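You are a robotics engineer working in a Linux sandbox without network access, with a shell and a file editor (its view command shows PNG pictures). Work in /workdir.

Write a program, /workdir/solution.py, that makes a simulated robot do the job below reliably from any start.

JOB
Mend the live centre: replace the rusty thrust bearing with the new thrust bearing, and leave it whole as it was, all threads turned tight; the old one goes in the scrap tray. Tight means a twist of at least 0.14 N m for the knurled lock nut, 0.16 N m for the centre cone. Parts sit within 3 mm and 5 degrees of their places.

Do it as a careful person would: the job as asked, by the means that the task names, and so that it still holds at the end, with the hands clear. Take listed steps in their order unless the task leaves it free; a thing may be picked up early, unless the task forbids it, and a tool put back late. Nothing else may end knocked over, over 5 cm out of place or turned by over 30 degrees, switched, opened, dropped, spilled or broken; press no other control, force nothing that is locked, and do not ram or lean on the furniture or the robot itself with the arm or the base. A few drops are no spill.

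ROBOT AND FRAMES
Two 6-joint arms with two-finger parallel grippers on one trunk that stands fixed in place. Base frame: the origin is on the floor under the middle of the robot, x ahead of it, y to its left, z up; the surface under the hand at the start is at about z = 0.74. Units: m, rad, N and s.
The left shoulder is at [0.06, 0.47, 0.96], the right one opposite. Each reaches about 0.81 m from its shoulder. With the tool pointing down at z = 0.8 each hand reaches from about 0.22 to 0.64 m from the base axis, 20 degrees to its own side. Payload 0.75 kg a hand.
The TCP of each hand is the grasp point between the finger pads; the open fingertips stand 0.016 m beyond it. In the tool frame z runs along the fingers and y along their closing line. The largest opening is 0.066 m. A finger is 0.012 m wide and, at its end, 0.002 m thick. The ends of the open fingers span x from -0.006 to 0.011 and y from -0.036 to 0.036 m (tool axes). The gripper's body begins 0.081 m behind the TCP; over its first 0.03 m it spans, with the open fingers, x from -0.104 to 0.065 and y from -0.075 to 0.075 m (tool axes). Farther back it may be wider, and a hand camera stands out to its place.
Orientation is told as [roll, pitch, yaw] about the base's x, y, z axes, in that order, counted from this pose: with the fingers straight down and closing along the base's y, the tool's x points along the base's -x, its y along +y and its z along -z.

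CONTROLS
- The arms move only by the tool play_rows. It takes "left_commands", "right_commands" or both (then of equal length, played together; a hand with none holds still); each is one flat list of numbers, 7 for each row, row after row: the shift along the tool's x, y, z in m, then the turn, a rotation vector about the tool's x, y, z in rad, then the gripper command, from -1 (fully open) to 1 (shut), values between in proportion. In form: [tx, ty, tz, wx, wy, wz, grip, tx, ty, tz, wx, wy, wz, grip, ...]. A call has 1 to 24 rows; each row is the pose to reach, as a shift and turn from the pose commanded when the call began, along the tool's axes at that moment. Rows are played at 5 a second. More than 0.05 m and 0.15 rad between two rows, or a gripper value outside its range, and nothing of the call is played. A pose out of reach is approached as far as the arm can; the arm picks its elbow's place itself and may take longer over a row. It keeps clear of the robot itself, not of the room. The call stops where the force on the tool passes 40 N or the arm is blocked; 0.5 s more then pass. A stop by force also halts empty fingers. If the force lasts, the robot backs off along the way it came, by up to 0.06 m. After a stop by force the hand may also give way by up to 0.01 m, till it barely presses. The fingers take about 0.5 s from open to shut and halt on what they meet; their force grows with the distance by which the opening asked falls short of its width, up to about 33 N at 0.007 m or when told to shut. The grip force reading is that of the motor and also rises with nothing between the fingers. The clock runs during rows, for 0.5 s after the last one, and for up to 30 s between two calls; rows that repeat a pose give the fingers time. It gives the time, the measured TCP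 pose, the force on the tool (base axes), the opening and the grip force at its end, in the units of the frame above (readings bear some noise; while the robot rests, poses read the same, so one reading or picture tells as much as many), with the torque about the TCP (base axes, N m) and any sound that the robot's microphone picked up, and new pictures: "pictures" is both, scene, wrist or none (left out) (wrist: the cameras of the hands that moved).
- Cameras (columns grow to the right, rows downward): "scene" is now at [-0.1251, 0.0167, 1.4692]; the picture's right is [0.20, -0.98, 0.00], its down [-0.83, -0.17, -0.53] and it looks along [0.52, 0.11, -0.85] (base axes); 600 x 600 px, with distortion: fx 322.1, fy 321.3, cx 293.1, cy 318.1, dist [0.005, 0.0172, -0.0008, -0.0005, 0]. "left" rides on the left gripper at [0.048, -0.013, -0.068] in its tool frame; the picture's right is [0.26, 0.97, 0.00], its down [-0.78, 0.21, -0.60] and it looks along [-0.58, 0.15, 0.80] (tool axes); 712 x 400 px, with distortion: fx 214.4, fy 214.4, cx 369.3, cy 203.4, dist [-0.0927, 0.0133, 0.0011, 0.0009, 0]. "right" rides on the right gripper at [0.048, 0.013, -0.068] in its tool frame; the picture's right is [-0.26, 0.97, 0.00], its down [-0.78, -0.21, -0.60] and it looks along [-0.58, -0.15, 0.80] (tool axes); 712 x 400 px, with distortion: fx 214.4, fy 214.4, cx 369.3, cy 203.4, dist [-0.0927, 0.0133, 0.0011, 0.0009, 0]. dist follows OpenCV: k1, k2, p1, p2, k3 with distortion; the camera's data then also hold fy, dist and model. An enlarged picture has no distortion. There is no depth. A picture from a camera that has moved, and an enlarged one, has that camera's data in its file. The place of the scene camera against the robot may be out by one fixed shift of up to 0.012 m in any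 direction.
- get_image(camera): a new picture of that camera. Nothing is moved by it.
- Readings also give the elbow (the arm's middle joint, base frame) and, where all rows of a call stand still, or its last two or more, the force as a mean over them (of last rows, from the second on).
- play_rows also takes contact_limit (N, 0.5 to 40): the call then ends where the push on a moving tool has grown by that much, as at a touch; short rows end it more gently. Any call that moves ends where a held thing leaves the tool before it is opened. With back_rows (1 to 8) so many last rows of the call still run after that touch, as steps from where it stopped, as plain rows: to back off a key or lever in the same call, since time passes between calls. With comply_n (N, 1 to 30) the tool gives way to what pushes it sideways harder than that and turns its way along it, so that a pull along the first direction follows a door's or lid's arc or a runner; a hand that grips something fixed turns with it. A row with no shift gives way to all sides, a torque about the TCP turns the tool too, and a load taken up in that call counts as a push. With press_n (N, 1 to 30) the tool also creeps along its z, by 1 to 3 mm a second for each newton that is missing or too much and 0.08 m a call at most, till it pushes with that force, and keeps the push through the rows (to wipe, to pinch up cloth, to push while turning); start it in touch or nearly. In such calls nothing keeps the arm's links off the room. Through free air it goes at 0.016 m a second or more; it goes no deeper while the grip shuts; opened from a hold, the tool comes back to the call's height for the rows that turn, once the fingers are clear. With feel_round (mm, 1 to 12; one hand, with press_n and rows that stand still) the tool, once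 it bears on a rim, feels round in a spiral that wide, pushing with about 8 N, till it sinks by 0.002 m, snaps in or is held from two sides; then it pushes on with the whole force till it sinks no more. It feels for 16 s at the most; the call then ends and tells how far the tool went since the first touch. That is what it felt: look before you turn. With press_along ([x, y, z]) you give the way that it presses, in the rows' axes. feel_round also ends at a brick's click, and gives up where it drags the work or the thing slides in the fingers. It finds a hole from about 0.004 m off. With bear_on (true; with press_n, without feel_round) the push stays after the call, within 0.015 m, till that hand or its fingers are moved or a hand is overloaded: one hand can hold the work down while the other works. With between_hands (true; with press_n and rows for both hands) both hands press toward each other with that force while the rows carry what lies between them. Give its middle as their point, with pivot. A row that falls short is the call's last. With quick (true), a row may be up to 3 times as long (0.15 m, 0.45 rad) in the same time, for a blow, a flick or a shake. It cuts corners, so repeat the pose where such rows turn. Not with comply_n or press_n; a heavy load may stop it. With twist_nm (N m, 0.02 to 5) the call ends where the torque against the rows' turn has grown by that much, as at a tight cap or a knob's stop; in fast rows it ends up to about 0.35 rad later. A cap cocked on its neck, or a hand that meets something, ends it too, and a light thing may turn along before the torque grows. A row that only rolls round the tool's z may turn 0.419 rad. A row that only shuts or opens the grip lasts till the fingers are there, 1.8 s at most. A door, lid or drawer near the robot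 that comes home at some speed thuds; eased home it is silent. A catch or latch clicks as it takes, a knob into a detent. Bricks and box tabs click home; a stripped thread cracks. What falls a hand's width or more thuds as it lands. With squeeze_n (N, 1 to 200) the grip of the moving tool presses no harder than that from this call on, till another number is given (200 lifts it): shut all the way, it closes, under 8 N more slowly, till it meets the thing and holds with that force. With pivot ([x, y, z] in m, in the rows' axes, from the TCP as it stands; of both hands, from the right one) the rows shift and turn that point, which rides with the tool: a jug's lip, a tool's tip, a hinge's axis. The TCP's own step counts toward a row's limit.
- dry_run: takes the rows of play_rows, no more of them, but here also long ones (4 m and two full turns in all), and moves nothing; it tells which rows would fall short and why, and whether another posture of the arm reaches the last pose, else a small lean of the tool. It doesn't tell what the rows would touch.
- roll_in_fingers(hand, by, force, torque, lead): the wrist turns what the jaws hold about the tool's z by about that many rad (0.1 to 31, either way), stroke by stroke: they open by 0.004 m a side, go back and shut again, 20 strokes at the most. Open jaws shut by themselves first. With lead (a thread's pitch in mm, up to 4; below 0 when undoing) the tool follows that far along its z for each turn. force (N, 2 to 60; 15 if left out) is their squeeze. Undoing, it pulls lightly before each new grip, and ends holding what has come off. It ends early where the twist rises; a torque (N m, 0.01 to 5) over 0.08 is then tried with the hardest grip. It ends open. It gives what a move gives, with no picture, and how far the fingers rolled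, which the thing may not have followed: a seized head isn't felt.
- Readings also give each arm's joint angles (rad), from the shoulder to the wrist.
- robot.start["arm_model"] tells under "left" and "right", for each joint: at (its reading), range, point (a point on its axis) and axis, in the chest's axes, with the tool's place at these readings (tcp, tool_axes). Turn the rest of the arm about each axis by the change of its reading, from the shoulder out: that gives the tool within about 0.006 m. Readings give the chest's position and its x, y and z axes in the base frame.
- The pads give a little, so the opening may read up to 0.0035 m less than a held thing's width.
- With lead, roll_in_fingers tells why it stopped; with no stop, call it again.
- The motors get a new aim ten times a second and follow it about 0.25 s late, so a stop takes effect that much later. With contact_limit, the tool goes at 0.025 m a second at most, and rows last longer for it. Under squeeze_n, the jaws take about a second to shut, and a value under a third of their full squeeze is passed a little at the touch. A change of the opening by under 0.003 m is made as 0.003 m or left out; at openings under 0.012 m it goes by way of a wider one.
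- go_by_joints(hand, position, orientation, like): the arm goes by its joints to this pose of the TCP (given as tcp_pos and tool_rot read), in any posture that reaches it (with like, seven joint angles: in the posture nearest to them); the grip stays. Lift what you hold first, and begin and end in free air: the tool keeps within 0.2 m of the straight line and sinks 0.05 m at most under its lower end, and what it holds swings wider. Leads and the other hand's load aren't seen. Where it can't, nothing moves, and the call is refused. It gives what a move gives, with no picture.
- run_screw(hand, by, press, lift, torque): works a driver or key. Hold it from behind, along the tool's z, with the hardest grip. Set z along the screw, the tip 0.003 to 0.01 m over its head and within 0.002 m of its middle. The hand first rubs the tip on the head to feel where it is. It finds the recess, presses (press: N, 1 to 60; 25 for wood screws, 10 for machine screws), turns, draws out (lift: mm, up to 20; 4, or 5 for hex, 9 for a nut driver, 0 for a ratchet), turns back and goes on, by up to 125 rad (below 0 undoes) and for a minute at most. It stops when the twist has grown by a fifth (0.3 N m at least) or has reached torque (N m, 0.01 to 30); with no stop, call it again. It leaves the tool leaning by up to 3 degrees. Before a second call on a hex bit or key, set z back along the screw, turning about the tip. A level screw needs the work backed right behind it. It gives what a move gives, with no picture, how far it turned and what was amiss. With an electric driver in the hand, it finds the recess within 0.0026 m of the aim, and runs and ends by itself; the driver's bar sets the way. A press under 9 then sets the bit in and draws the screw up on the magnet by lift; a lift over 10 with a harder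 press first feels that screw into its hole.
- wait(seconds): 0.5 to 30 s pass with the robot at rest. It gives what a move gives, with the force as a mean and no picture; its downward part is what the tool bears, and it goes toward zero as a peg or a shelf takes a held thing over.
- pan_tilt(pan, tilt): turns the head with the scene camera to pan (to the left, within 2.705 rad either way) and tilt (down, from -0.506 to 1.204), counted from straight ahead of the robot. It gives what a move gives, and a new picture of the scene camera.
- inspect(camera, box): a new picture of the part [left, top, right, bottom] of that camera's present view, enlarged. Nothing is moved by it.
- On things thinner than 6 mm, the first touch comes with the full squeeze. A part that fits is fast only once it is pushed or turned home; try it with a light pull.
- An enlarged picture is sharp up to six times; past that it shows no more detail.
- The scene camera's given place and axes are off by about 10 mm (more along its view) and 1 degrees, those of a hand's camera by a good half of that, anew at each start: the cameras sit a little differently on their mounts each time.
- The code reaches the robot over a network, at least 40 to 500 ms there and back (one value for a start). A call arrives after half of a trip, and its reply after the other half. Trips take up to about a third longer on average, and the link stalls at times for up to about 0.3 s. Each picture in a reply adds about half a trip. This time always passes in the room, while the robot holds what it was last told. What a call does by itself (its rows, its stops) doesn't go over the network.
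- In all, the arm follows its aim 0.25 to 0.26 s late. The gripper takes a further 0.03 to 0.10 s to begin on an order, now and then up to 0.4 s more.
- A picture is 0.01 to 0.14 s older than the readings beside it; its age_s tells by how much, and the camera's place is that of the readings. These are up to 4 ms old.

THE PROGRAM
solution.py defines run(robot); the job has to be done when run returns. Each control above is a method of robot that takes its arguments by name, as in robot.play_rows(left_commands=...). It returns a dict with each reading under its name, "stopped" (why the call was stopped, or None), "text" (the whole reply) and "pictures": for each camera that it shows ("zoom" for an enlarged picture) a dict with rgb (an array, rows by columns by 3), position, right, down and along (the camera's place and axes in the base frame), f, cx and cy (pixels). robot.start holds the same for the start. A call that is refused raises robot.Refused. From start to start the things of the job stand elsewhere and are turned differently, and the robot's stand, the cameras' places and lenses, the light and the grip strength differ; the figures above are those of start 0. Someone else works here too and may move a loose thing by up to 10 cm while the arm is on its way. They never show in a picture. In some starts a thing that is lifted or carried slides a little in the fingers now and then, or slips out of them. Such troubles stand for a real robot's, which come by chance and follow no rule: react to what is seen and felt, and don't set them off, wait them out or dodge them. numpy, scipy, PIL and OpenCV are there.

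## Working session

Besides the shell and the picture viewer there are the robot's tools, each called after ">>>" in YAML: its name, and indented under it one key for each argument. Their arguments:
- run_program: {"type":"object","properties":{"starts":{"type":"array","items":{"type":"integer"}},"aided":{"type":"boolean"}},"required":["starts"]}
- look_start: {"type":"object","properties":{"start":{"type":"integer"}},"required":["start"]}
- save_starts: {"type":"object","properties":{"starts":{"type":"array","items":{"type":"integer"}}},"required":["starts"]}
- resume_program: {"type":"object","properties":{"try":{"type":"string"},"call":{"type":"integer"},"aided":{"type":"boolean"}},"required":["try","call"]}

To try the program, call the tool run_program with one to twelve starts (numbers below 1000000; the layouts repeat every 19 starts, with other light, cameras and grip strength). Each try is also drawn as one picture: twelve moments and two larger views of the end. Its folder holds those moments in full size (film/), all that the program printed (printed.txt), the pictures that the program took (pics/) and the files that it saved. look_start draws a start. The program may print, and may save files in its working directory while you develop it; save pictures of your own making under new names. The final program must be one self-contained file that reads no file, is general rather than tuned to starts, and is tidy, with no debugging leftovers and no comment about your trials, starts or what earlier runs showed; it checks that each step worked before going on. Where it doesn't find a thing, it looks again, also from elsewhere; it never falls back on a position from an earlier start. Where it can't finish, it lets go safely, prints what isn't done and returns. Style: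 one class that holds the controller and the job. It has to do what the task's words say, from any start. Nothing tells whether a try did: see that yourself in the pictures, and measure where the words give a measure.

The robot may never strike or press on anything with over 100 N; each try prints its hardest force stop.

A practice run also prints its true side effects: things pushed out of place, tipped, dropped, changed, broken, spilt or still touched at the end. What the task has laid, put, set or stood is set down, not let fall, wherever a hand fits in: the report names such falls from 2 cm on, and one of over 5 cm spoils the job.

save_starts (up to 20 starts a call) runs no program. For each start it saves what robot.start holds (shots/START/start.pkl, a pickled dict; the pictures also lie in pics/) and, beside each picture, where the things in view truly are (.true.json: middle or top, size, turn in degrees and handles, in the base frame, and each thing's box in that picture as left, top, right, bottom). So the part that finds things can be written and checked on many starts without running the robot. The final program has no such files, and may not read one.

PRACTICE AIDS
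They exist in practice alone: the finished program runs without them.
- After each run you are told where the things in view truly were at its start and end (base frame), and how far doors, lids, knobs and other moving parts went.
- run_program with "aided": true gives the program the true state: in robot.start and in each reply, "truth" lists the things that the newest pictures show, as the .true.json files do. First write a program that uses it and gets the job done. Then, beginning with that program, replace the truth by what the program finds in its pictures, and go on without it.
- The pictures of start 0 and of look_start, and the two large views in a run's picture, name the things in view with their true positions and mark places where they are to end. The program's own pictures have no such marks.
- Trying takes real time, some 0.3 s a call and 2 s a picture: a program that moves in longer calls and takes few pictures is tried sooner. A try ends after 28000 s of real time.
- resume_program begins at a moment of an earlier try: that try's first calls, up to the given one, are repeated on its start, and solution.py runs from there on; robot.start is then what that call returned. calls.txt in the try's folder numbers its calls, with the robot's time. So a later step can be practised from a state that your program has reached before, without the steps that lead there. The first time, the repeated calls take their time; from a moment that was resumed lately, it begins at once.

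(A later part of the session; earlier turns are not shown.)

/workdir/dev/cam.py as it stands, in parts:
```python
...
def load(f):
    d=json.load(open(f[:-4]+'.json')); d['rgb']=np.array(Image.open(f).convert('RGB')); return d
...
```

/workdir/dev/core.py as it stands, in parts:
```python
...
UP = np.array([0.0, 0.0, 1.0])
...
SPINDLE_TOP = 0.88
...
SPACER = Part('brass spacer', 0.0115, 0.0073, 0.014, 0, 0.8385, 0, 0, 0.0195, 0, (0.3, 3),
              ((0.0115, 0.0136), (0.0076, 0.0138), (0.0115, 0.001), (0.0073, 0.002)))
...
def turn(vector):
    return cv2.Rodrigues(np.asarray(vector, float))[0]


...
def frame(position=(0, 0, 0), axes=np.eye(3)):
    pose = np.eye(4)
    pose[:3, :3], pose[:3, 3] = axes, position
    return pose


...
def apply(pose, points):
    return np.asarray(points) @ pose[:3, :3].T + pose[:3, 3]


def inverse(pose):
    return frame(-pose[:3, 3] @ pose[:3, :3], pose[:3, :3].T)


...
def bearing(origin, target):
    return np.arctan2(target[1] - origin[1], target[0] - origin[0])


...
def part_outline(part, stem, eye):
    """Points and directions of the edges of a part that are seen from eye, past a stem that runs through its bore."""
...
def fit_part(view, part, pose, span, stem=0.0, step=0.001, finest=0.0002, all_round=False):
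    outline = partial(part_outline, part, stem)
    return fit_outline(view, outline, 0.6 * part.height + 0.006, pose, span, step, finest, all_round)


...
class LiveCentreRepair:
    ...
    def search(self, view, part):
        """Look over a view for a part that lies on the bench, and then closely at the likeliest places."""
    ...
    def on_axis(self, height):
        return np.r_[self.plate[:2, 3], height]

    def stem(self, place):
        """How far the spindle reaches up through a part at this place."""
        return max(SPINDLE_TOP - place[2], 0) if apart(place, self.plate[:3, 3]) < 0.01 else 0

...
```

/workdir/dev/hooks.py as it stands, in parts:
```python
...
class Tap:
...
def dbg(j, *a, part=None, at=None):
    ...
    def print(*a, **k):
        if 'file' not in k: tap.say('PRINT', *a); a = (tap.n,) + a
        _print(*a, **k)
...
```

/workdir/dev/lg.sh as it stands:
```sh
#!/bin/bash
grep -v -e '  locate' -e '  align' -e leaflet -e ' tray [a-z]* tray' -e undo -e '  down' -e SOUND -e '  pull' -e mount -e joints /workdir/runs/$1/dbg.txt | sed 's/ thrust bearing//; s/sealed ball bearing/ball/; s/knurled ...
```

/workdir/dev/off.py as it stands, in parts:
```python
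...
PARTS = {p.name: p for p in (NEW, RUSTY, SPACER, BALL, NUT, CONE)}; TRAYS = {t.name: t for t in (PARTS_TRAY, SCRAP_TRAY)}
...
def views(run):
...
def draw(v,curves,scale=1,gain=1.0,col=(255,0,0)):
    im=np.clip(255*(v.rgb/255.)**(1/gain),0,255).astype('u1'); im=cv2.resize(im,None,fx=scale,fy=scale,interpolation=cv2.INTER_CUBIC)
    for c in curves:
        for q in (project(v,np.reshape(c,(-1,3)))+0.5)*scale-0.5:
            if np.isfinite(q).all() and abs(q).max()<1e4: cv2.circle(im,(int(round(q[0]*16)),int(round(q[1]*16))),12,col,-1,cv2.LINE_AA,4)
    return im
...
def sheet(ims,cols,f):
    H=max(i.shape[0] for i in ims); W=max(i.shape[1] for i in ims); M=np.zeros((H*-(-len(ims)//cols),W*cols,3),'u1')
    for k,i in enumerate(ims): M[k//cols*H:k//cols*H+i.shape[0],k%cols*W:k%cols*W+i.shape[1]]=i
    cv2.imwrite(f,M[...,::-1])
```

>>> run_program:
  starts: [38,39,40,41,42,43,44,45,46,47,48,50]
  aided: true

```text
start 38: the program ran to its end; ended at 982 s after 601 calls; force stops 0; side effects: none; picture: runs/031_start38/film.png
truly, at the start (base frame, m): thrust bearing middle [0.309, 0.144, 0.747], turned 104.0 degrees; centre cone middle [0.43, 0.13, 0.865], turned -90.0 degrees; scrap tray top [0.423, -0.107, 0.744], turned 67.0 degrees; scrap tray middle [0.423, -0.107, 0.755], turned 67.0 degrees; green parts tray middle [0.43, 0.355, 0.746], turned -90.0 degrees; leaflet middle [0.704, 0.122, 0.873], turned -100.0 degrees
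truly, at the end (base frame, m): thrust bearing middle [0.43, 0.13, 0.831], turned 117.0 degrees; centre cone middle [0.43, 0.13, 0.865], turned 14.0 degrees; rusty thrust bearing middle [0.424, -0.109, 0.751], turned 163.0 degrees; scrap tray top [0.423, -0.107, 0.744], turned 67.0 degrees; green parts tray middle [0.429, 0.353, 0.746], turned -91.0 degrees

start 39: the program ran to its end; ended at 965 s after 590 calls; force stops 0; side effects: none; picture: runs/031_start39/film.png
truly, at the start (base frame, m): thrust bearing middle [0.507, 0.067, 0.747], turned 124.0 degrees; centre cone middle [0.43, 0.18, 0.865], turned -90.0 degrees; scrap tray top [0.357, 0.044, 0.744], turned 9.0 degrees; scrap tray middle [0.357, 0.044, 0.755], turned 9.0 degrees; green parts tray middle [0.43, 0.405, 0.746], turned -90.0 degrees; leaflet middle [0.682, 0.191, 0.873], turned -88.0 degrees
truly, at the end (base frame, m): thrust bearing middle [0.43, 0.18, 0.831], turned 128.0 degrees; centre cone middle [0.43, 0.18, 0.865], turned -18.0 degrees; rusty thrust bearing middle [0.356, 0.047, 0.751], turned -134.0 degrees; scrap tray top [0.357, 0.044, 0.744], turned 9.0 degrees; green parts tray middle [0.43, 0.405, 0.746], turned -90.0 degrees
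306 Trouble: the brass spacer is not seen on its seat.

start 40: the program ran to its end; ended at 1058 s after 641 calls; force stops 0; side effects: none; picture: runs/031_start40/film.png
truly, at the start (base frame, m): thrust bearing middle [0.536, 0.045, 0.747], turned -177.0 degrees; centre cone middle [0.43, 0.13, 0.865], turned -90.0 degrees; scrap tray top [0.445, -0.087, 0.744], turned -126.0 degrees; scrap tray middle [0.445, -0.087, 0.755], turned -126.0 degrees; green parts tray middle [0.43, 0.355, 0.746], turned -90.0 degrees
truly, at the end (base frame, m): centre cone middle [0.43, 0.13, 0.865], turned -4.0 degrees; rusty thrust bearing middle [0.446, -0.09, 0.751], turned 146.0 degrees; scrap tray top [0.445, -0.087, 0.744], turned -126.0 degrees; green parts tray middle [0.431, 0.355, 0.746], turned -90.0 degrees
177 Trouble: the brass spacer slipped out of the fingers.

start 41: the program ran to its end; ended at 451 s after 330 calls; force stops 0; side effects: none; picture: runs/031_start41/film.png
truly, at the start (base frame, m): thrust bearing middle [0.546, 0.111, 0.747], turned 99.0 degrees; centre cone middle [0.48, 0.18, 0.865], turned -90.0 degrees; scrap tray top [0.451, -0.072, 0.744], turned 47.0 degrees; green parts tray middle [0.48, 0.405, 0.746], turned -90.0 degrees; scrap tray middle [0.451, -0.072, 0.755], turned 47.0 degrees
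truly, at the end (base frame, m): thrust bearing middle [0.546, 0.111, 0.747], turned 99.0 degrees; brass spacer middle [0.432, 0.463, 0.751], turned -17.0 degrees; sealed ball bearing middle [0.52, 0.351, 0.749], turned -99.0 degrees; knurled lock nut middle [0.436, 0.349, 0.751], turned 144.0 degrees; centre cone middle [0.519, 0.464, 0.796], turned 14.0 degrees; rusty thrust bearing middle [0.453, -0.074, 0.751], turned 141.0 degrees; scrap tray top [0.451, -0.072, 0.744], turned 47.0 degrees; green parts tray middle [0.48, 0.405, 0.746], turned -90.0 degrees
273 Trouble: there is no way to reach the part.
284 Trouble: there is no way to reach the part.
292 Trouble: there is no way to reach the part.
300 Trouble: there is no way to reach the part.
308 Trouble: there is no way to reach the part.
322 Trouble: there is no way to reach the part.
330 Trouble: there is no way to reach the part.
330 Stopped: the step failed again and again. Not done: fit new thrust bearing, fit brass spacer, fit sealed ball bearing, fit knurled lock nut, fit centre cone

start 42: the program ran to its end; ended at 852 s after 561 calls; force stops 0; side effects: none; picture: runs/031_start42/film.png
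truly, at the start (base frame, m): thrust bearing middle [0.393, -0.002, 0.747], turned 77.0 degrees; centre cone middle [0.48, 0.18, 0.865], turned -90.0 degrees; scrap tray top [0.505, 0.004, 0.744], turned 2.0 degrees; scrap tray middle [0.505, 0.004, 0.755], turned 2.0 degrees; green parts tray middle [0.48, 0.405, 0.746], turned -90.0 degrees
truly, at the end (base frame, m): thrust bearing middle [0.48, 0.18, 0.831], turned 48.0 degrees; centre cone middle [0.48, 0.18, 0.865], turned 0.0 degrees; rusty thrust bearing middle [0.506, 0.006, 0.751], turned -124.0 degrees; scrap tray top [0.504, 0.005, 0.744], turned 2.0 degrees; green parts tray middle [0.48, 0.405, 0.746], turned -90.0 degrees

start 43: the program ran to its end; ended at 1087 s after 662 calls; force stops 0; side effects: none; picture: runs/031_start43/film.png
truly, at the start (base frame, m): thrust bearing middle [0.267, 0.001, 0.747], turned 56.0 degrees; centre cone middle [0.33, 0.18, 0.865], turned -90.0 degrees; scrap tray top [0.41, -0.09, 0.744], turned -90.0 degrees; scrap tray middle [0.41, -0.09, 0.755], turned -90.0 degrees; leaflet middle [0.603, 0.24, 0.873], turned -97.0 degrees; green parts tray middle [0.33, 0.405, 0.746], turned -90.0 degrees
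truly, at the end (base frame, m): thrust bearing middle [0.33, 0.18, 0.831], turned 61.0 degrees; centre cone middle [0.33, 0.18, 0.865], turned 2.0 degrees; rusty thrust bearing middle [0.411, -0.092, 0.751], turned -163.0 degrees; scrap tray top [0.41, -0.09, 0.744], turned -90.0 degrees; green parts tray middle [0.33, 0.405, 0.746], turned -90.0 degrees
326 Trouble: the brass spacer is not where it was.

start 44: the program ran to its end; ended at 920 s after 627 calls; force stops 0; side effects: none; picture: runs/031_start44/film.png
truly, at the start (base frame, m): thrust bearing middle [0.375, 0.024, 0.747], turned -145.0 degrees; centre cone middle [0.48, 0.13, 0.865], turned -90.0 degrees; scrap tray top [0.54, -0.005, 0.744], turned -68.0 degrees; green parts tray middle [0.48, 0.355, 0.746], turned -90.0 degrees; scrap tray middle [0.54, -0.005, 0.755], turned -68.0 degrees
truly, at the end (base frame, m): thrust bearing middle [0.48, 0.13, 0.831], turned -126.0 degrees; centre cone middle [0.48, 0.13, 0.865], turned 33.0 degrees; rusty thrust bearing middle [0.543, -0.007, 0.751], turned -99.0 degrees; scrap tray top [0.54, -0.005, 0.744], turned -68.0 degrees; green parts tray middle [0.48, 0.355, 0.746], turned -90.0 degrees
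232 Trouble: the new thrust bearing is not where it was.

start 45: the program ran to its end; ended at 1034 s after 689 calls; force stops 0; side effects: none; picture: runs/031_start45/film.png
truly, at the start (base frame, m): thrust bearing middle [0.324, -0.084, 0.747], turned 8.0 degrees; centre cone middle [0.38, 0.13, 0.865], turned -90.0 degrees; scrap tray top [0.46, -0.14, 0.744], turned -90.0 degrees; scrap tray middle [0.46, -0.14, 0.755], turned -90.0 degrees; green parts tray middle [0.38, 0.355, 0.746], turned -90.0 degrees
truly, at the end (base frame, m): thrust bearing middle [0.38, 0.13, 0.831], turned 28.0 degrees; centre cone middle [0.38, 0.13, 0.865], turned 3.0 degrees; rusty thrust bearing middle [0.463, -0.133, 0.751], turned 171.0 degrees; scrap tray top [0.46, -0.14, 0.744], turned -90.0 degrees; green parts tray middle [0.38, 0.355, 0.746], turned -90.0 degrees
292 Trouble: the rusty thrust bearing slipped out of the fingers.

start 46: the program ran to its end; ended at 1115 s after 628 calls; force stops 0; side effects: none; picture: runs/031_start46/film.png
truly, at the start (base frame, m): thrust bearing middle [0.397, -0.098, 0.747], turned 93.0 degrees; centre cone middle [0.43, 0.13, 0.865], turned -90.0 degrees; scrap tray top [0.51, -0.14, 0.744], turned -90.0 degrees; scrap tray middle [0.51, -0.14, 0.755], turned -90.0 degrees
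truly, at the end (base frame, m): centre cone middle [0.43, 0.13, 0.865], turned 28.0 degrees; rusty thrust bearing middle [0.511, -0.142, 0.751], turned -175.0 degrees; scrap tray top [0.51, -0.14, 0.744], turned -90.0 degrees; green parts tray middle [0.431, 0.355, 0.746], turned -90.0 degrees
270 Trouble: the new thrust bearing is not where it was.

start 47: the program ran to its end; ended at 930 s after 614 calls; force stops 0; side effects: none; picture: runs/031_start47/film.png
truly, at the start (base frame, m): thrust bearing middle [0.322, -0.042, 0.747], turned 42.0 degrees; centre cone middle [0.33, 0.18, 0.865], turned -90.0 degrees; scrap tray top [0.41, -0.09, 0.744], turned -90.0 degrees; scrap tray middle [0.41, -0.09, 0.755], turned -90.0 degrees; green parts tray middle [0.33, 0.405, 0.746], turned -90.0 degrees; leaflet middle [0.627, 0.101, 0.873], turned -76.0 degrees
truly, at the end (base frame, m): thrust bearing middle [0.33, 0.18, 0.831], turned -3.0 degrees; centre cone middle [0.33, 0.18, 0.865], turned 3.0 degrees; rusty thrust bearing middle [0.413, -0.092, 0.751], turned -9.0 degrees; scrap tray top [0.41, -0.09, 0.744], turned -90.0 degrees; green parts tray middle [0.33, 0.405, 0.746], turned -90.0 degrees
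249 Trouble: the rusty thrust bearing is not where it was.

start 48: the program ran to its end; ended at 1224 s after 813 calls; force stops 0; side effects: none; picture: runs/031_start48/film.png
truly, at the start (base frame, m): thrust bearing middle [0.597, -0.028, 0.747], turned -42.0 degrees; centre cone middle [0.48, 0.08, 0.865], turned -90.0 degrees; scrap tray top [0.448, -0.077, 0.744], turned -58.0 degrees; scrap tray middle [0.448, -0.077, 0.755], turned -58.0 degrees; green parts tray middle [0.48, 0.305, 0.746], turned -90.0 degrees
truly, at the end (base frame, m): centre cone middle [0.48, 0.08, 0.865], turned 171.0 degrees; rusty thrust bearing middle [0.447, -0.072, 0.751], turned -134.0 degrees; scrap tray top [0.448, -0.077, 0.744], turned -58.0 degrees; green parts tray middle [0.481, 0.305, 0.746], turned -90.0 degrees
335 Trouble: there is no way to reach the part.
354 Trouble: there is no way to reach the part.
391 Trouble: the fingers missed the new thrust bearing.

start 50: the program ran to its end; ended at 988 s after 648 calls; force stops 0; side effects: none; picture: runs/031_start50/film.png
truly, at the start (base frame, m): thrust bearing middle [0.356, 0.005, 0.747], turned -160.0 degrees; centre cone middle [0.38, 0.18, 0.865], turned -90.0 degrees; scrap tray top [0.46, -0.09, 0.744], turned -90.0 degrees; scrap tray middle [0.46, -0.09, 0.755], turned -90.0 degrees; green parts tray middle [0.38, 0.405, 0.746], turned -90.0 degrees
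truly, at the end (base frame, m): thrust bearing middle [0.38, 0.18, 0.831], turned -142.0 degrees; centre cone middle [0.38, 0.18, 0.865], turned -72.0 degrees; rusty thrust bearing middle [0.46, -0.09, 0.751], turned -178.0 degrees; scrap tray top [0.46, -0.09, 0.744], turned -90.0 degrees; green parts tray middle [0.38, 0.405, 0.746], turned -90.0 degrees
```

```bash
cd /workdir; dev/lg.sh 031_start41 | awk '$1>=262 && $1<=292' | head -24; grep -h leaflet runs/031_start41/dbg.txt | head -3; echo; dev/lg.sh 031_start48 | awk '$1>=326 && $1<=420' | head -44;  grep -h leaflet runs/031_start48/dbg.txt
```

```text
262 hold rusty [ 3.4 0. 17.8] 0.6 [ 3.3 0. 17.8] 0.62 tip -0.5 TRUE z 0.7565 tilt 1 err [-1.1 2.5 2.3]
262 put right rusty [ 0.4507 -0.0819 0.744 ] yaw 5.50 lean 0.0 gap 0.015 cost 0.29 
273 see right rusty [ 0.4505 -0.0816 0.7455] score 0.59 warm 0.68 tilt 0 TRUE z 0.7435 tilt 0 err [-2. 2.7 2. ]
273 STEP fit new 0 t 427 real 333
273 PRINT Trouble: there is no way to reach the part.
273 STEP fit new 1 t 427 real 333
279 see scene new [0.1624 0.5637 0.7388] score 0.42 warm -0.02 tilt 90 TRUE z 0.7395 tilt 0 err [-383.1 463. 7.8]
280 see scene cone [0.5199 0.4535 0.744 ] score 0.44 warm -0.07 tilt 0 TRUE z 0.7440 tilt 0 err [ 1.4 -0.2 0. ]
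281 see scene nut [0.4376 0.3394 0.744 ] score 0.58 warm -0.08 tilt 0 TRUE z 0.7435 tilt 0 err [2.1 0.7 0.5]
282 see scene ball [0.5208 0.3405 0.744 ] score 0.53 warm -0.94 tilt 0 TRUE z 0.7435 tilt 0 err [ 1.3 -0.2 0.5]
283 see scene spacer [0.4341 0.4533 0.744 ] score 0.62 warm 0.88 tilt 0 TRUE z 0.7440 tilt 0 err [2.6 0.6 0. ]
284 see scene rusty [ 0.4518 -0.0838 0.744 ] score 0.67 warm 0.67 tilt 0 TRUE z 0.7435 tilt 0 err [-0.7 0.5 0.5]
284 PRINT Trouble: there is no way to reach the part.
284 STEP fit new 2 t 436 real 344
287 see scene new [0.1666 0.5726 0.7374] score 0.46 warm -0.03 tilt 90 TRUE z 0.7395 tilt 0 err [-378.9 471.9 6.5]
288 see scene cone [0.5199 0.4535 0.744 ] score 0.44 warm -0.08 tilt 0 TRUE z 0.7440 tilt 0 err [ 1.4 -0.2 0. ]
289 see scene nut [0.4375 0.3394 0.744 ] score 0.58 warm -0.07 tilt 0 TRUE z 0.7435 tilt 0 err [2. 0.7 0.5]
290 see scene ball [0.5207 0.3405 0.744 ] score 0.53 warm -0.94 tilt 0 TRUE z 0.7435 tilt 0 err [ 1.2 -0.2 0.5]
291 see scene spacer [0.4341 0.4533 0.744 ] score 0.62 warm 0.87 tilt 0 TRUE z 0.7440 tilt 0 err [2.6 0.6 0. ]
292 see scene rusty [ 0.4517 -0.0839 0.744 ] score 0.66 warm 0.67 tilt 0 TRUE z 0.7435 tilt 0 err [-0.8 0.3 0.5]
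292 PRINT Trouble: there is no way to reach the part.
292 STEP fit new 3 t 436 real 351
30 leaflet [0.654  0.0335] 0.24 0.55 
278 leaflet [0.654  0.0335] 0.24 0.59 
286 leaflet [0.654  0.0335] 0.24 0.59 

328 see right rusty [ 0.4493 -0.0771 0.746 ] score 0.61 warm 0.68 tilt 0 TRUE z 0.7435 tilt 0 err [ 1.2 -1.8 2.5]
328 STEP fit new 0 t 511 real 377
328 pick right new [ 0.5991 -0.0315 0.74 ] [0. 0. 0.] yaw 4.19 lean -0.6 gap 0.016 cost 0.98 
335 see right new [ 0.6 -0.0341 0.7391] score 0.57 warm 0.06 tilt 14 TRUE z 0.7395 tilt 0 err [ 1.9 -2.9 3.2]
335 PRINT Trouble: there is no way to reach the part.
335 STEP fit new 1 t 524 real 385
342 see scene new [ 0.599 -0.0314 0.74 ] score 0.48 warm 0.01 tilt 0 TRUE z 0.7395 tilt 0 err [ 0.9 -0.2 0.5]
343 see scene cone [0.5215 0.359 0.744 ] score 0.44 warm -0.05 tilt 0 TRUE z 0.7440 tilt 0 err [-0.6 0.2 0. ]
344 see scene nut [0.4389 0.2454 0.744 ] score 0.59 warm -0.05 tilt 0 TRUE z 0.7435 tilt 0 err [0.8 0.6 0.5]
345 see scene ball [0.5214 0.2465 0.744 ] score 0.54 warm -0.91 tilt 0 TRUE z 0.7435 tilt 0 err [0.3 0.7 0.5]
346 see scene spacer [0.4364 0.3581 0.744 ] score 0.63 warm 0.89 tilt 0 TRUE z 0.7440 tilt 0 err [0.3 0.3 0. ]
347 see scene rusty [ 0.4488 -0.0756 0.744 ] score 0.70 warm 0.70 tilt 0 TRUE z 0.7435 tilt 0 err [ 0.7 -0.3 0.5]
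347 pick right new [ 0.599 -0.0314 0.74 ] [0. 0. 0.] yaw 4.19 lean -0.6 gap 0.015 cost 0.99 
354 see right new [ 0.6003 -0.0345 0.7399] score 0.57 warm 0.06 tilt 11 TRUE z 0.7395 tilt 0 err [ 2.1 -3.3 3.3]
354 PRINT Trouble: there is no way to reach the part.
354 STEP fit new 2 t 552 real 403
361 see scene new [ 0.599 -0.0314 0.74 ] score 0.48 warm 0.01 tilt 0 TRUE z 0.7395 tilt 0 err [ 0.9 -0.2 0.5]
362 see scene cone [0.5215 0.359 0.744 ] score 0.43 warm -0.05 tilt 0 TRUE z 0.7440 tilt 0 err [-0.6 0.2 0. ]
363 see scene nut [0.4388 0.2454 0.744 ] score 0.59 warm -0.06 tilt 0 TRUE z 0.7435 tilt 0 err [0.7 0.6 0.5]
364 see scene ball [0.5215 0.2465 0.744 ] score 0.54 warm -0.89 tilt 0 TRUE z 0.7435 tilt 0 err [0.4 0.7 0.5]
365 see scene spacer [0.4364 0.3581 0.744 ] score 0.63 warm 0.89 tilt 0 TRUE z 0.7440 tilt 0 err [0.3 0.3 0. ]
366 see scene rusty [ 0.4488 -0.0756 0.744 ] score 0.68 warm 0.70 tilt 0 TRUE z 0.7435 tilt 0 err [ 0.7 -0.3 0.5]
366 pick right new [ 0.599 -0.0314 0.74 ] [0. 0. 0.] yaw 4.19 lean -0.6 gap 0.015 cost 1.00 
373 see right new [ 0.6006 -0.0358 0.7426] score 0.48 warm 0.06 tilt 0 TRUE z 0.7395 tilt 0 err [ 2.5 -4.6 3.1]
376 see right new [ 0.5995 -0.0344 0.7374] score 0.53 warm 0.06 tilt 19 TRUE z 0.7395 tilt 0 err [ 1.4 -3.2 2.6]
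376 pick [ 6.4 1.2 -6.9] [-0.2 -0.2 64.5] 
378 see right new [ 0.5993 -0.0342 0.7372] score 0.54 warm 0.06 tilt 18 TRUE z 0.7395 tilt 0 err [ 1.1 -3. 2.3]
378 pick [ 7.2 3.8 -5.5] [-0.7 -0.2 67.3] 
380 see right new [ 0.5994 -0.0346 0.7386] score 0.52 warm 0.06 tilt 13 TRUE z 0.7395 tilt 0 err [ 1.3 -3.4 2.7]
380 pick [-4.5 13.1 -4.2] [ -0.3 0.9 -101.5] 
383 see right new [ 0.5993 -0.0346 0.7375] score 0.51 warm 0.06 tilt 17 TRUE z 0.7395 tilt 0 err [ 1.2 -3.4 2.5]
383 pick [11.9 1.1 2.5] [ 0.9 -0.5 82.8] 
385 see right new [ 0.6002 -0.034 0.7376] score 0.53 warm 0.06 tilt 15 TRUE z 0.7395 tilt 0 err [ 2.1 -2.8 2.1]
385 pick [ 0.3 0.1 -18.3] [-1.6 0.2 41.8] 
387 see right new [ 0.6001 -0.0337 0.7377] score 0.53 warm 0.06 tilt 16 TRUE z 0.7395 tilt 0 err [ 2. -2.5 2.3]
387 pick [ 2.4 -1. -16.3] [-1.6 0.4 35.3] 
390 grasp new 0.0 TRUE z 0.7395 tilt 0
391 PRINT Trouble: the fingers missed the new.
391 STEP fit new 3 t 604 real 442
398 see scene new [ 0.599 -0.0315 0.74 ] score 0.49 warm 0.01 tilt 0 TRUE z 0.7395 tilt 0 err [ 0.8 -0.3 0.5]
399 see scene cone [0.5215 0.359 0.744 ] score 0.44 warm -0.05 tilt 0 TRUE z 0.7440 tilt 0 err [-0.6 0.2 0. ]
400 see scene nut [0.4388 0.2453 0.744 ] score 0.59 warm -0.06 tilt 0 TRUE z 0.7435 tilt 0 err [0.7 0.5 0.5]
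401 see scene ball [0.5214 0.2463 0.744 ] score 0.54 warm -0.90 tilt 0 TRUE z 0.7435 tilt 0 err [0.3 0.5 0.5]
402 see scene spacer [0.4363 0.3581 0.744 ] score 0.63 warm 0.90 tilt 0 TRUE z 0.7440 tilt 0 err [0.2 0.3 0. ]
30 leaflet [0.6648 0.057 ] -0.12 0.57 
341 leaflet [0.6648 0.057 ] -0.12 0.56 
360 leaflet [0.6648 0.057 ] -0.12 0.57 
397 leaflet [0.6648 0.057 ] -0.12 0.58 
```

```bash
cd /workdir; dev/lg.sh 031_start39 | awk '$1>=290 && $1<=325' | head -24; echo; dev/lg.sh 031_start40 | awk '$1>=168 && $1<=200' | head -14; echo;  dev/lg.sh 031_start45 | awk '$1>=280 && $1<=320' | head -18
```

```text
292 hold spacer [ 4.2 0. 18. ] 0.45 [ 4.4 0. 17.9] 0.45 tip 1.5 TRUE z 0.8600 tilt 1 err [0.2 0.6 1.8]
292 pushed 5 0.8618 TRUE z 0.8600 tilt 1
296 hold spacer [ 4.1 0.1 18.2] 0.44 [ 4.3 0.1 18.6] 0.47 tip 4.0 TRUE z 0.8380 tilt 0 err [0.2 0.4 1. ]
296 pushed 6 0.839 TRUE z 0.8380 tilt 0
302 see left spacer [0.4295 0.1853 0.8369] score 0.22 warm 0.97 tilt 0 TRUE z 0.8380 tilt 0 err [ 0. 0. -1.1]
306 see left spacer [0.4295 0.1853 0.8425] score 0.30 warm 0.64 tilt 0 TRUE z 0.8380 tilt 0 err [0. 0. 4.5]
306 PRINT Trouble: the spacer is not seen on its seat.
306 STEP fit spacer 1 t 522 real 391
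312 see left spacer [0.4295 0.1853 0.8377] score 0.22 warm 0.96 tilt 0 TRUE z 0.8380 tilt 0 err [ 0. 0. -0.2]
316 see left spacer [0.4295 0.1853 0.8414] score 0.34 warm 0.52 tilt 0 TRUE z 0.8380 tilt 0 err [0. 0. 3.4]
321 see scene cone [0.4851 0.4641 0.744 ] score 0.44 warm -0.07 tilt 0 TRUE z 0.7440 tilt 0 err [ 4.6 -0.3 0. ]
322 see scene nut [0.3947 0.3562 0.744 ] score 0.58 warm -0.08 tilt 0 TRUE z 0.7435 tilt 0 err [4.2 0.9 0.5]
323 see scene ball [0.48 0.3516 0.744 ] score 0.55 warm -0.95 tilt 0 TRUE z 0.7435 tilt 0 err [3.5 0.2 0.5]
324 see scene rusty [0.3536 0.0541 0.744 ] score 0.67 warm 0.66 tilt 0 TRUE z 0.7435 tilt 0 err [-1.9 1.7 0.5]

176 grasp spacer 0.0216 TRUE z 0.8380 tilt 0
177 PRINT Trouble: the spacer slipped out of the fingers.
177 STEP take_off spacer 1 t 310 real 236
183 see left spacer [0.4196 0.1297 0.8405] score 0.34 warm 1.03 tilt 0 TRUE z 0.8380 tilt 0 err [0. 0. 2.5]
187 see scene new [0.5261 0.0446 0.74 ] score 0.47 warm -0.01 tilt 0 TRUE z 0.7395 tilt 0 err [ 0.6 -0.2 0.5]
188 see scene cone [0.4637 0.4119 0.744 ] score 0.40 warm -0.06 tilt 0 TRUE z 0.7440 tilt 0 err [1.2 0.2 0. ]
189 see scene nut [0.3807 0.2982 0.744 ] score 0.53 warm -0.06 tilt 0 TRUE z 0.7435 tilt 0 err [1.1 0.5 0.5]
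190 see scene ball [0.464 0.2996 0.744 ] score 0.54 warm -0.97 tilt 0 TRUE z 0.7435 tilt 0 err [ 1.4 -0.1 0.5]

282 see right rusty [0.2588 0.0265 0.7391] score 0.64 warm 0.68 tilt 0 TRUE z 0.7395 tilt 0 err [ 2.2 -0.3 -0.4]
285 see right rusty [0.2588 0.0265 0.7384] score 0.60 warm 0.67 tilt 0 TRUE z 0.7395 tilt 0 err [ 2.2 -0.3 -1.1]
285 pick [ 1.8 -0.5 -5.1] [-0. 0. 0.] 
287 see right rusty [0.2585 0.0265 0.7382] score 0.58 warm 0.66 tilt 0 TRUE z 0.7395 tilt 0 err [ 1.9 -0.3 -1.3]
287 pick [0.2 3.8 2.6] [ 0.5 -0.3 -0.1] 
289 see right rusty [0.2588 0.0264 0.7385] score 0.60 warm 0.67 tilt 0 TRUE z 0.7395 tilt 0 err [ 2.2 -0.4 -1. ]
289 pick [0.9 0.1 1.1] [ 0.2 -0. -0.2] 
291 grasp rusty 0.0307 TRUE z 0.7415 tilt 0
292 play_rows STOPPED stopped in row 6 (right hand): the held thing left the tool; the commanded pose is now the measured one
292 PRINT Trouble: the rusty slipped out of the fingers.
292 STEP scrap rusty 1 t 465 real 340
297 see scene new [ 0.3276 -0.0788 0.74 ] score 0.49 warm -0.02 tilt 0 TRUE z 0.7395 tilt 0 err [ 4. -0.6 0.5]
298 see scene cone [0.4164 0.4194 0.744 ] score 0.39 warm -0.05 tilt 0 TRUE z 0.7440 tilt 0 err [-5.2 0.6 0. ]
299 see scene nut [0.3353 0.3024 0.744 ] score 0.53 warm -0.06 tilt 0 TRUE z 0.7435 tilt 0 err [-2.3 -0.4 0.5]
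300 see scene ball [0.4172 0.3056 0.744 ] score 0.55 warm -0.97 tilt 0 TRUE z 0.7435 tilt 0 err [-2.4 0.8 0.5]
301 see scene spacer [0.3288 0.4154 0.744 ] score 0.62 warm 0.95 tilt 0 TRUE z 0.7440 tilt 0 err [-4.8 -0.4 0. ]
304 see scene rusty [0.2605 0.0253 0.74 ] score 0.72 warm 0.68 tilt 0 TRUE z 0.7395 tilt 0 err [ 1.9 -1.5 0.5]
305 see scene rusty [0.2605 0.0253 0.74 ] score 0.72 warm 0.68 tilt 0 TRUE z 0.7395 tilt 0 err [ 1.9 -1.4 0.5]
```

```bash
cd /workdir; dev/lg.sh 031_start41 | awk '$1>=28 && $1<=45' | head -12; cat > dev/t3.py <<'E'
import pickle,sys,numpy as np,glob,re
np.set_printoptions(precision=3,suppress=True)
for f in sorted(glob.glob('/workdir/runs/0[2-9]*/dbg.txt')):
    run=f.split('/')[-2]
    if run[:3] in('028','029','030') : continue
    for l in open(f):
        if 'slipped' in l and 'PRINT' in l:
            n=int(l.split()[0]); L={e[0]:e for e in pickle.load(open(f.replace('dbg.txt','log.pkl'),'rb'))}
            e=L[n]; hand='left' if 'left_commands' in e[2] else 'right'
            prev=[L[k][3] for k in range(n-1,n-9,-1) if k in L and hand+'_tcp_pos' in L[k][3]][0]
            name=re.search('the (.*) slipped',l).group(1).replace('new ','')
            after=[t for k in range(n,n+25) if k in L for t in L[k][3].get('truth') or [] if t['name']==name and 'centre' in t]
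            print(run,n,name,hand,prev[hand+'_tcp_pos'],e[3][hand+'_tcp_pos'],e[3]['stopped'][:18] if e[3]['stopped'] else None,after and (after[0]['centre'],after[0]['tilt']))
E
python3 dev/t3.py
```

```text
33 see scene new [0.5467 0.1012 0.74 ] score 0.44 warm -0.02 tilt 0 TRUE z 0.7395 tilt 0 err [1.2 0.4 0.5]
34 see scene new [0.536 0.3022 0.7442] score 0.19 warm -0.24 tilt 103 TRUE z 0.7395 tilt 0 err [ -9.5 201.5 14.5]
35 see scene new [0.1664 0.5708 0.7384] score 0.43 warm -0.02 tilt 90 TRUE z 0.7395 tilt 0 err [-379.1 470.1 7.5]
36 see scene new [0.5379 0.0999 0.74 ] score 0.20 warm -0.02 tilt 0 TRUE z 0.7395 tilt 0 err [-7.6 -0.8 0.5]
37 see scene new [0.1682 0.5748 0.7396] score 0.45 warm -0.03 tilt 90 TRUE z 0.7395 tilt 0 err [-377.4 474.1 8.6]
38 see scene new [0.5435 0.2045 0.7384] score 0.36 warm -0.09 tilt 90 TRUE z 0.7395 tilt 0 err [ -2. 103.7 7.4]
40 STEP take_off cone 0 t 38 real 68
021_start0 104 centre cone left [0.4381, 0.1554, 0.8522] [0.4441, 0.1649, 0.861] stopped in row 6 ( ([0.43, 0.13, 0.87], 0)
021_start10 114 centre cone left [0.4859, 0.1089, 0.8623] [0.4826, 0.1211, 0.872] stopped in row 7 ( ([0.48, 0.08, 0.87], 0)
021_start7 162 sealed ball bearing left [0.3799, 0.1248, 0.9117] [0.3229, 0.3061, 0.9035] stopped in row 10  ([0.412, 0.318, 0.749], 0)
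024_start7 221 sealed ball bearing left [0.3827, 0.1223, 0.9235] [0.4027, 0.2292, 0.9291] stopped in row 14  ([0.399, 0.233, 0.756], 90)
026_start14 403 knurled lock nut left [0.2922, 0.3539, 0.7842] [0.292, 0.3555, 0.9115] stopped in row 11  ([0.184, 0.35, 0.747], 0)
026_start16 490 knurled lock nut left [0.4269, 0.1675, 0.8817] [0.4215, 0.1604, 0.8822] stopped in row 2 ( ([0.43, 0.18, 0.871], 0)
026_start6 72 centre cone left [0.478, 0.1217, 0.8579] [0.4808, 0.117, 0.9309] None ([0.48, 0.13, 0.87], 0)
031_start40 177 brass spacer left [0.4308, 0.1227, 0.8573] [0.4321, 0.121, 0.8825] None ([0.43, 0.13, 0.845], 0)
031_start45 292 rusty thrust bearing right [0.2548, 0.0292, 0.7595] [0.2534, 0.0268, 0.7756] stopped in row 6 ( ([0.259, 0.021, 0.747], 0)
```

```bash
cd /workdir/dev; grep -h "see left brass spacer" ../runs/031*/dbg.txt ../runs/026*/dbg.txt | awk '$0 ~ /TRUE z 0.838/' | sed 's/.*score/score/; s/warm.*err//' | tr '\n' ';' | cut -c1-1200; cat > t2.py <<'E'
from off import *
ims=[]
V=views('031_start39')
for n in (302,306):
    j,v=V[n]()
    pose=frame(j.on_axis(SPACER.seat))
    pts,_=part_outline(SPACER,j.stem(pose[:3,3]),apply(inverse(pose),v.pose[:3,3]))
    ims+= [draw(v,[],gain=1.2),draw(v,[apply(pose,pts)],gain=1.2)]
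    print(v.f,[round(fit_part(v,SPACER,frame(j.on_axis(z)),np.zeros(6),0.88-z)[1],2) for z in np.arange(0.835,0.846,0.001)])
sheet(ims,2,'/tmp/a.png')
E
python3 t2.py
```

```text
score 0.43  [0.  0.  2.5];score 0.22  [ 0.   0.  -1.1];score 0.30  [0.  0.  4.5];score 0.22  [ 0.   0.  -0.2];score 0.34  [0.  0.  3.4];score 0.21  [ 0.   0.  -2.9];score 0.37  [0.  0.  3.6];score 0.34  [0.  0.  2.5];score 0.36  [0.  0.  1.8];score 0.48  [0. 0. 1.];score 0.42  [0. 0. 1.];score 0.49  [0.  0.  0.8];score 0.50  [0.  0.  1.4];score 0.45  [0. 0. 2.];score 0.40  [0.  0.  1.9];score 0.45  [0.  0.  0.6];score 0.33  [0.  0.  1.6];score 0.39  [0.  0.  1.9];score 0.39  [0.  0.  3.1];score 0.32  [ 0.   0.  -0.1];score 0.42  [0.  0.  1.4];score 0.37  [0. 0. 1.];score 0.44  [0.  0.  2.5];score 0.47  [0.  0.  1.5];score 0.50  [0.  0.  2.5];score 0.47  [0.  0.  1.1];score 0.47  [0.  0.  2.8];score 0.41  [0.  0.  2.5];
624.6 [0.17, 0.2, 0.23, 0.21, 0.19, 0.17, 0.18, 0.17, 0.15, 0.14, 0.15, 0.12]
601.9 [0.18, 0.18, 0.2, 0.22, 0.27, 0.29, 0.26, 0.33, 0.34, 0.29, 0.28, 0.26]
```

View /tmp/a.png

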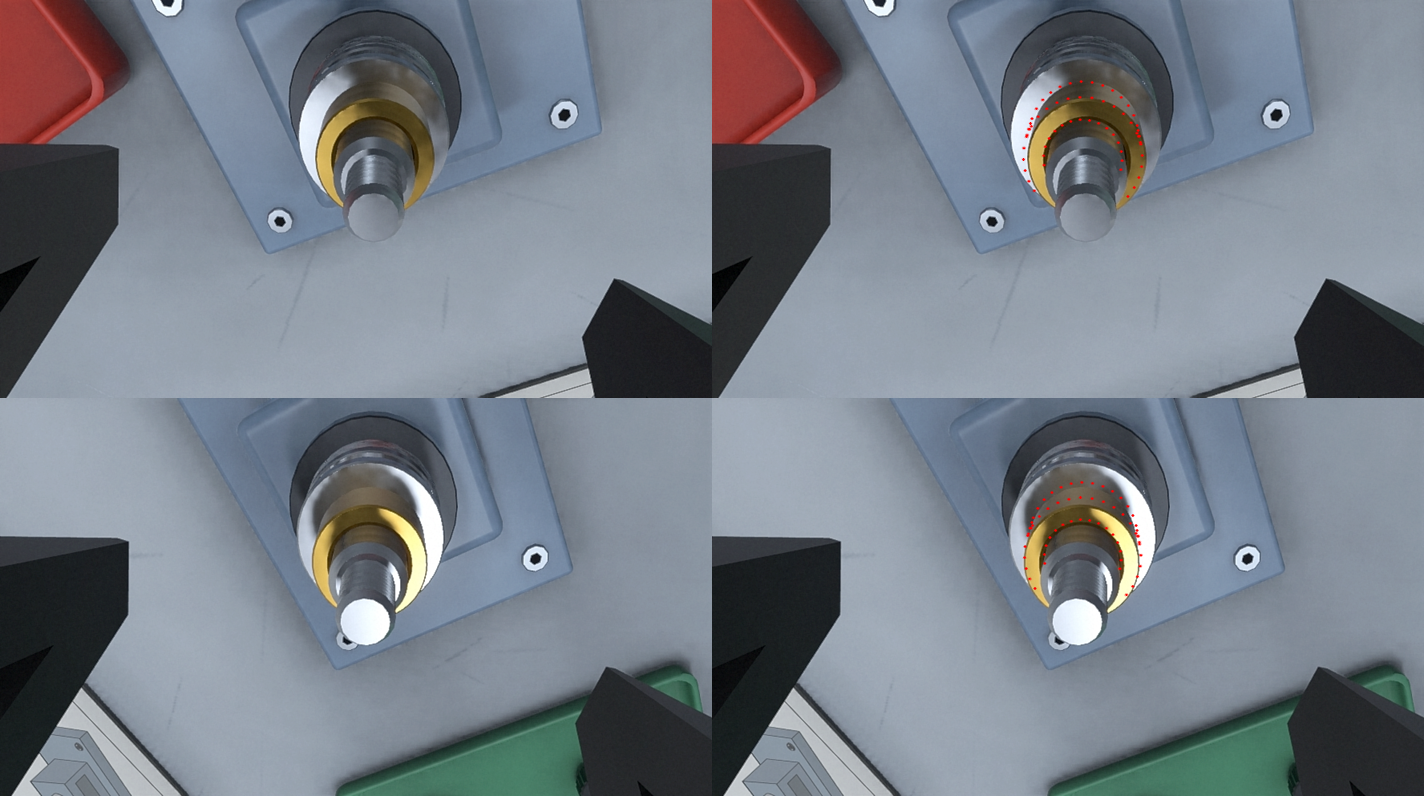

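```bash
cd /workdir/dev; cat > t4.py <<'E'
from off import *
import glob,re,collections
res=collections.defaultdict(list)
for f in sorted(glob.glob('/workdir/runs/031*/dbg.txt')+glob.glob('/workdir/runs/026*/dbg.txt')):
    run=f.split('/')[-2]; V=None
    for l in open(f):
        m=re.match(r'(\d+) see left (.*?) \[(.*?)\].*score (\S+).*TRUE z (\S+)',l)
        if m and float(m.group(5))>0.8 and float(m.group(3).split()[2])>0.8:
            V=V or views(run); j,v=V[int(m.group(1))](); part=PARTS[m.group(2)]; z=float(m.group(5))
            low,high=part.seat-0.003,SPINDLE_TOP; pl=j.on_axis((low+high)/2)
            a,sa=fit_part(v,part,frame(pl),[0,0,(high-low)/2,0,0,0],j.stem(pl))
            yaw=turn(UP*bearing(pl,v.pose[:3,3])); local=SimpleNamespace(**dict(vars(v),pose=inverse(frame(pl,yaw))@v.pose))
            b,sb=fit_part(local,part,np.eye(4),[0,0.001,(high-low)/2,0,0,0],j.stem(pl))
            c,sc=fit_part(v,part,frame(pl),[0.001,0.001,(high-low)/2,0,0,0],j.stem(pl))
            res[part.name].append((a[2,3]-z,sa,b[2,3]+pl[2]-z,sb,c[2,3]-z,sc,*(c[:2,3]-pl[:2])))
for k,r in res.items():
    r=np.array(r)*[1e3,1,1e3,1,1e3,1,1e3,1e3]; print(k,len(r)); print(np.percentile(r,[0,10,50,90,100],axis=0).round(2))
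E
python3 t4.py
```

```text
new thrust bearing 22
[[-0.88  0.29 -0.88  0.33 -1.63  0.36 -0.5  -0.63]
 [-0.11  0.32  0.26  0.36 -1.1   0.38  0.25 -0.38]
 [ 0.94  0.38  1.    0.4  -0.38  0.44  0.56 -0.12]
 [ 1.74  0.43  1.86  0.44  0.36  0.46  0.88  0.24]
 [ 2.37  0.45  3.    0.45  1.12  0.47  1.    0.37]]
brass spacer 28
[[-2.88  0.21  0.25  0.33 -1.    0.42 -0.12 -0.37]
 [-0.16  0.28  0.84  0.39  0.5   0.44  0.09 -0.16]
 [ 1.69  0.4   1.88  0.47  1.    0.47  0.25  0.  ]
 [ 3.2   0.48  3.41  0.53  1.83  0.53  0.54  0.58]
 [ 4.5   0.5   4.38  0.56  2.13  0.56  0.88  0.87]]
sealed ball bearing 22
[[-0.38  0.29 -0.13  0.39 -0.37  0.42 -0.37 -0.38]
 [ 0.05  0.38  0.04  0.44  0.39  0.45 -0.25 -0.23]
 [ 1.    0.43  1.06  0.47  0.94  0.47  0.13  0.12]
 [ 2.61  0.48  2.11  0.49  1.74  0.5   0.5   0.38]
 [ 2.75  0.49  2.5   0.5   2.    0.51  0.5   0.75]]
knurled lock nut 44
[[ 0.87  0.2   0.75  0.33 -0.13  0.38 -2.   -0.63]
 [ 1.    0.33  1.04  0.36  0.37  0.41 -0.62 -0.38]
 [ 1.44  0.37  1.5   0.39  0.62  0.46  0.06 -0.06]
 [ 1.96  0.41  1.96  0.43  1.17  0.48  0.75  0.93]
 [ 2.25  0.43  2.25  0.47  5.37  0.51  1.    1.5 ]]
centre cone 44
[[-1.63  0.27 -1.62  0.3  -0.25  0.29 -0.75 -0.38]
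 [-0.46  0.33 -0.38  0.37  0.04  0.37 -0.38 -0.21]
 [ 0.25  0.4   0.25  0.42  0.37  0.42 -0.12  0.  ]
 [ 0.75  0.46  0.75  0.46  0.62  0.46  0.25  0.25]
 [ 1.13  0.47  0.88  0.48  2.75  0.49  0.38  0.88]]
```

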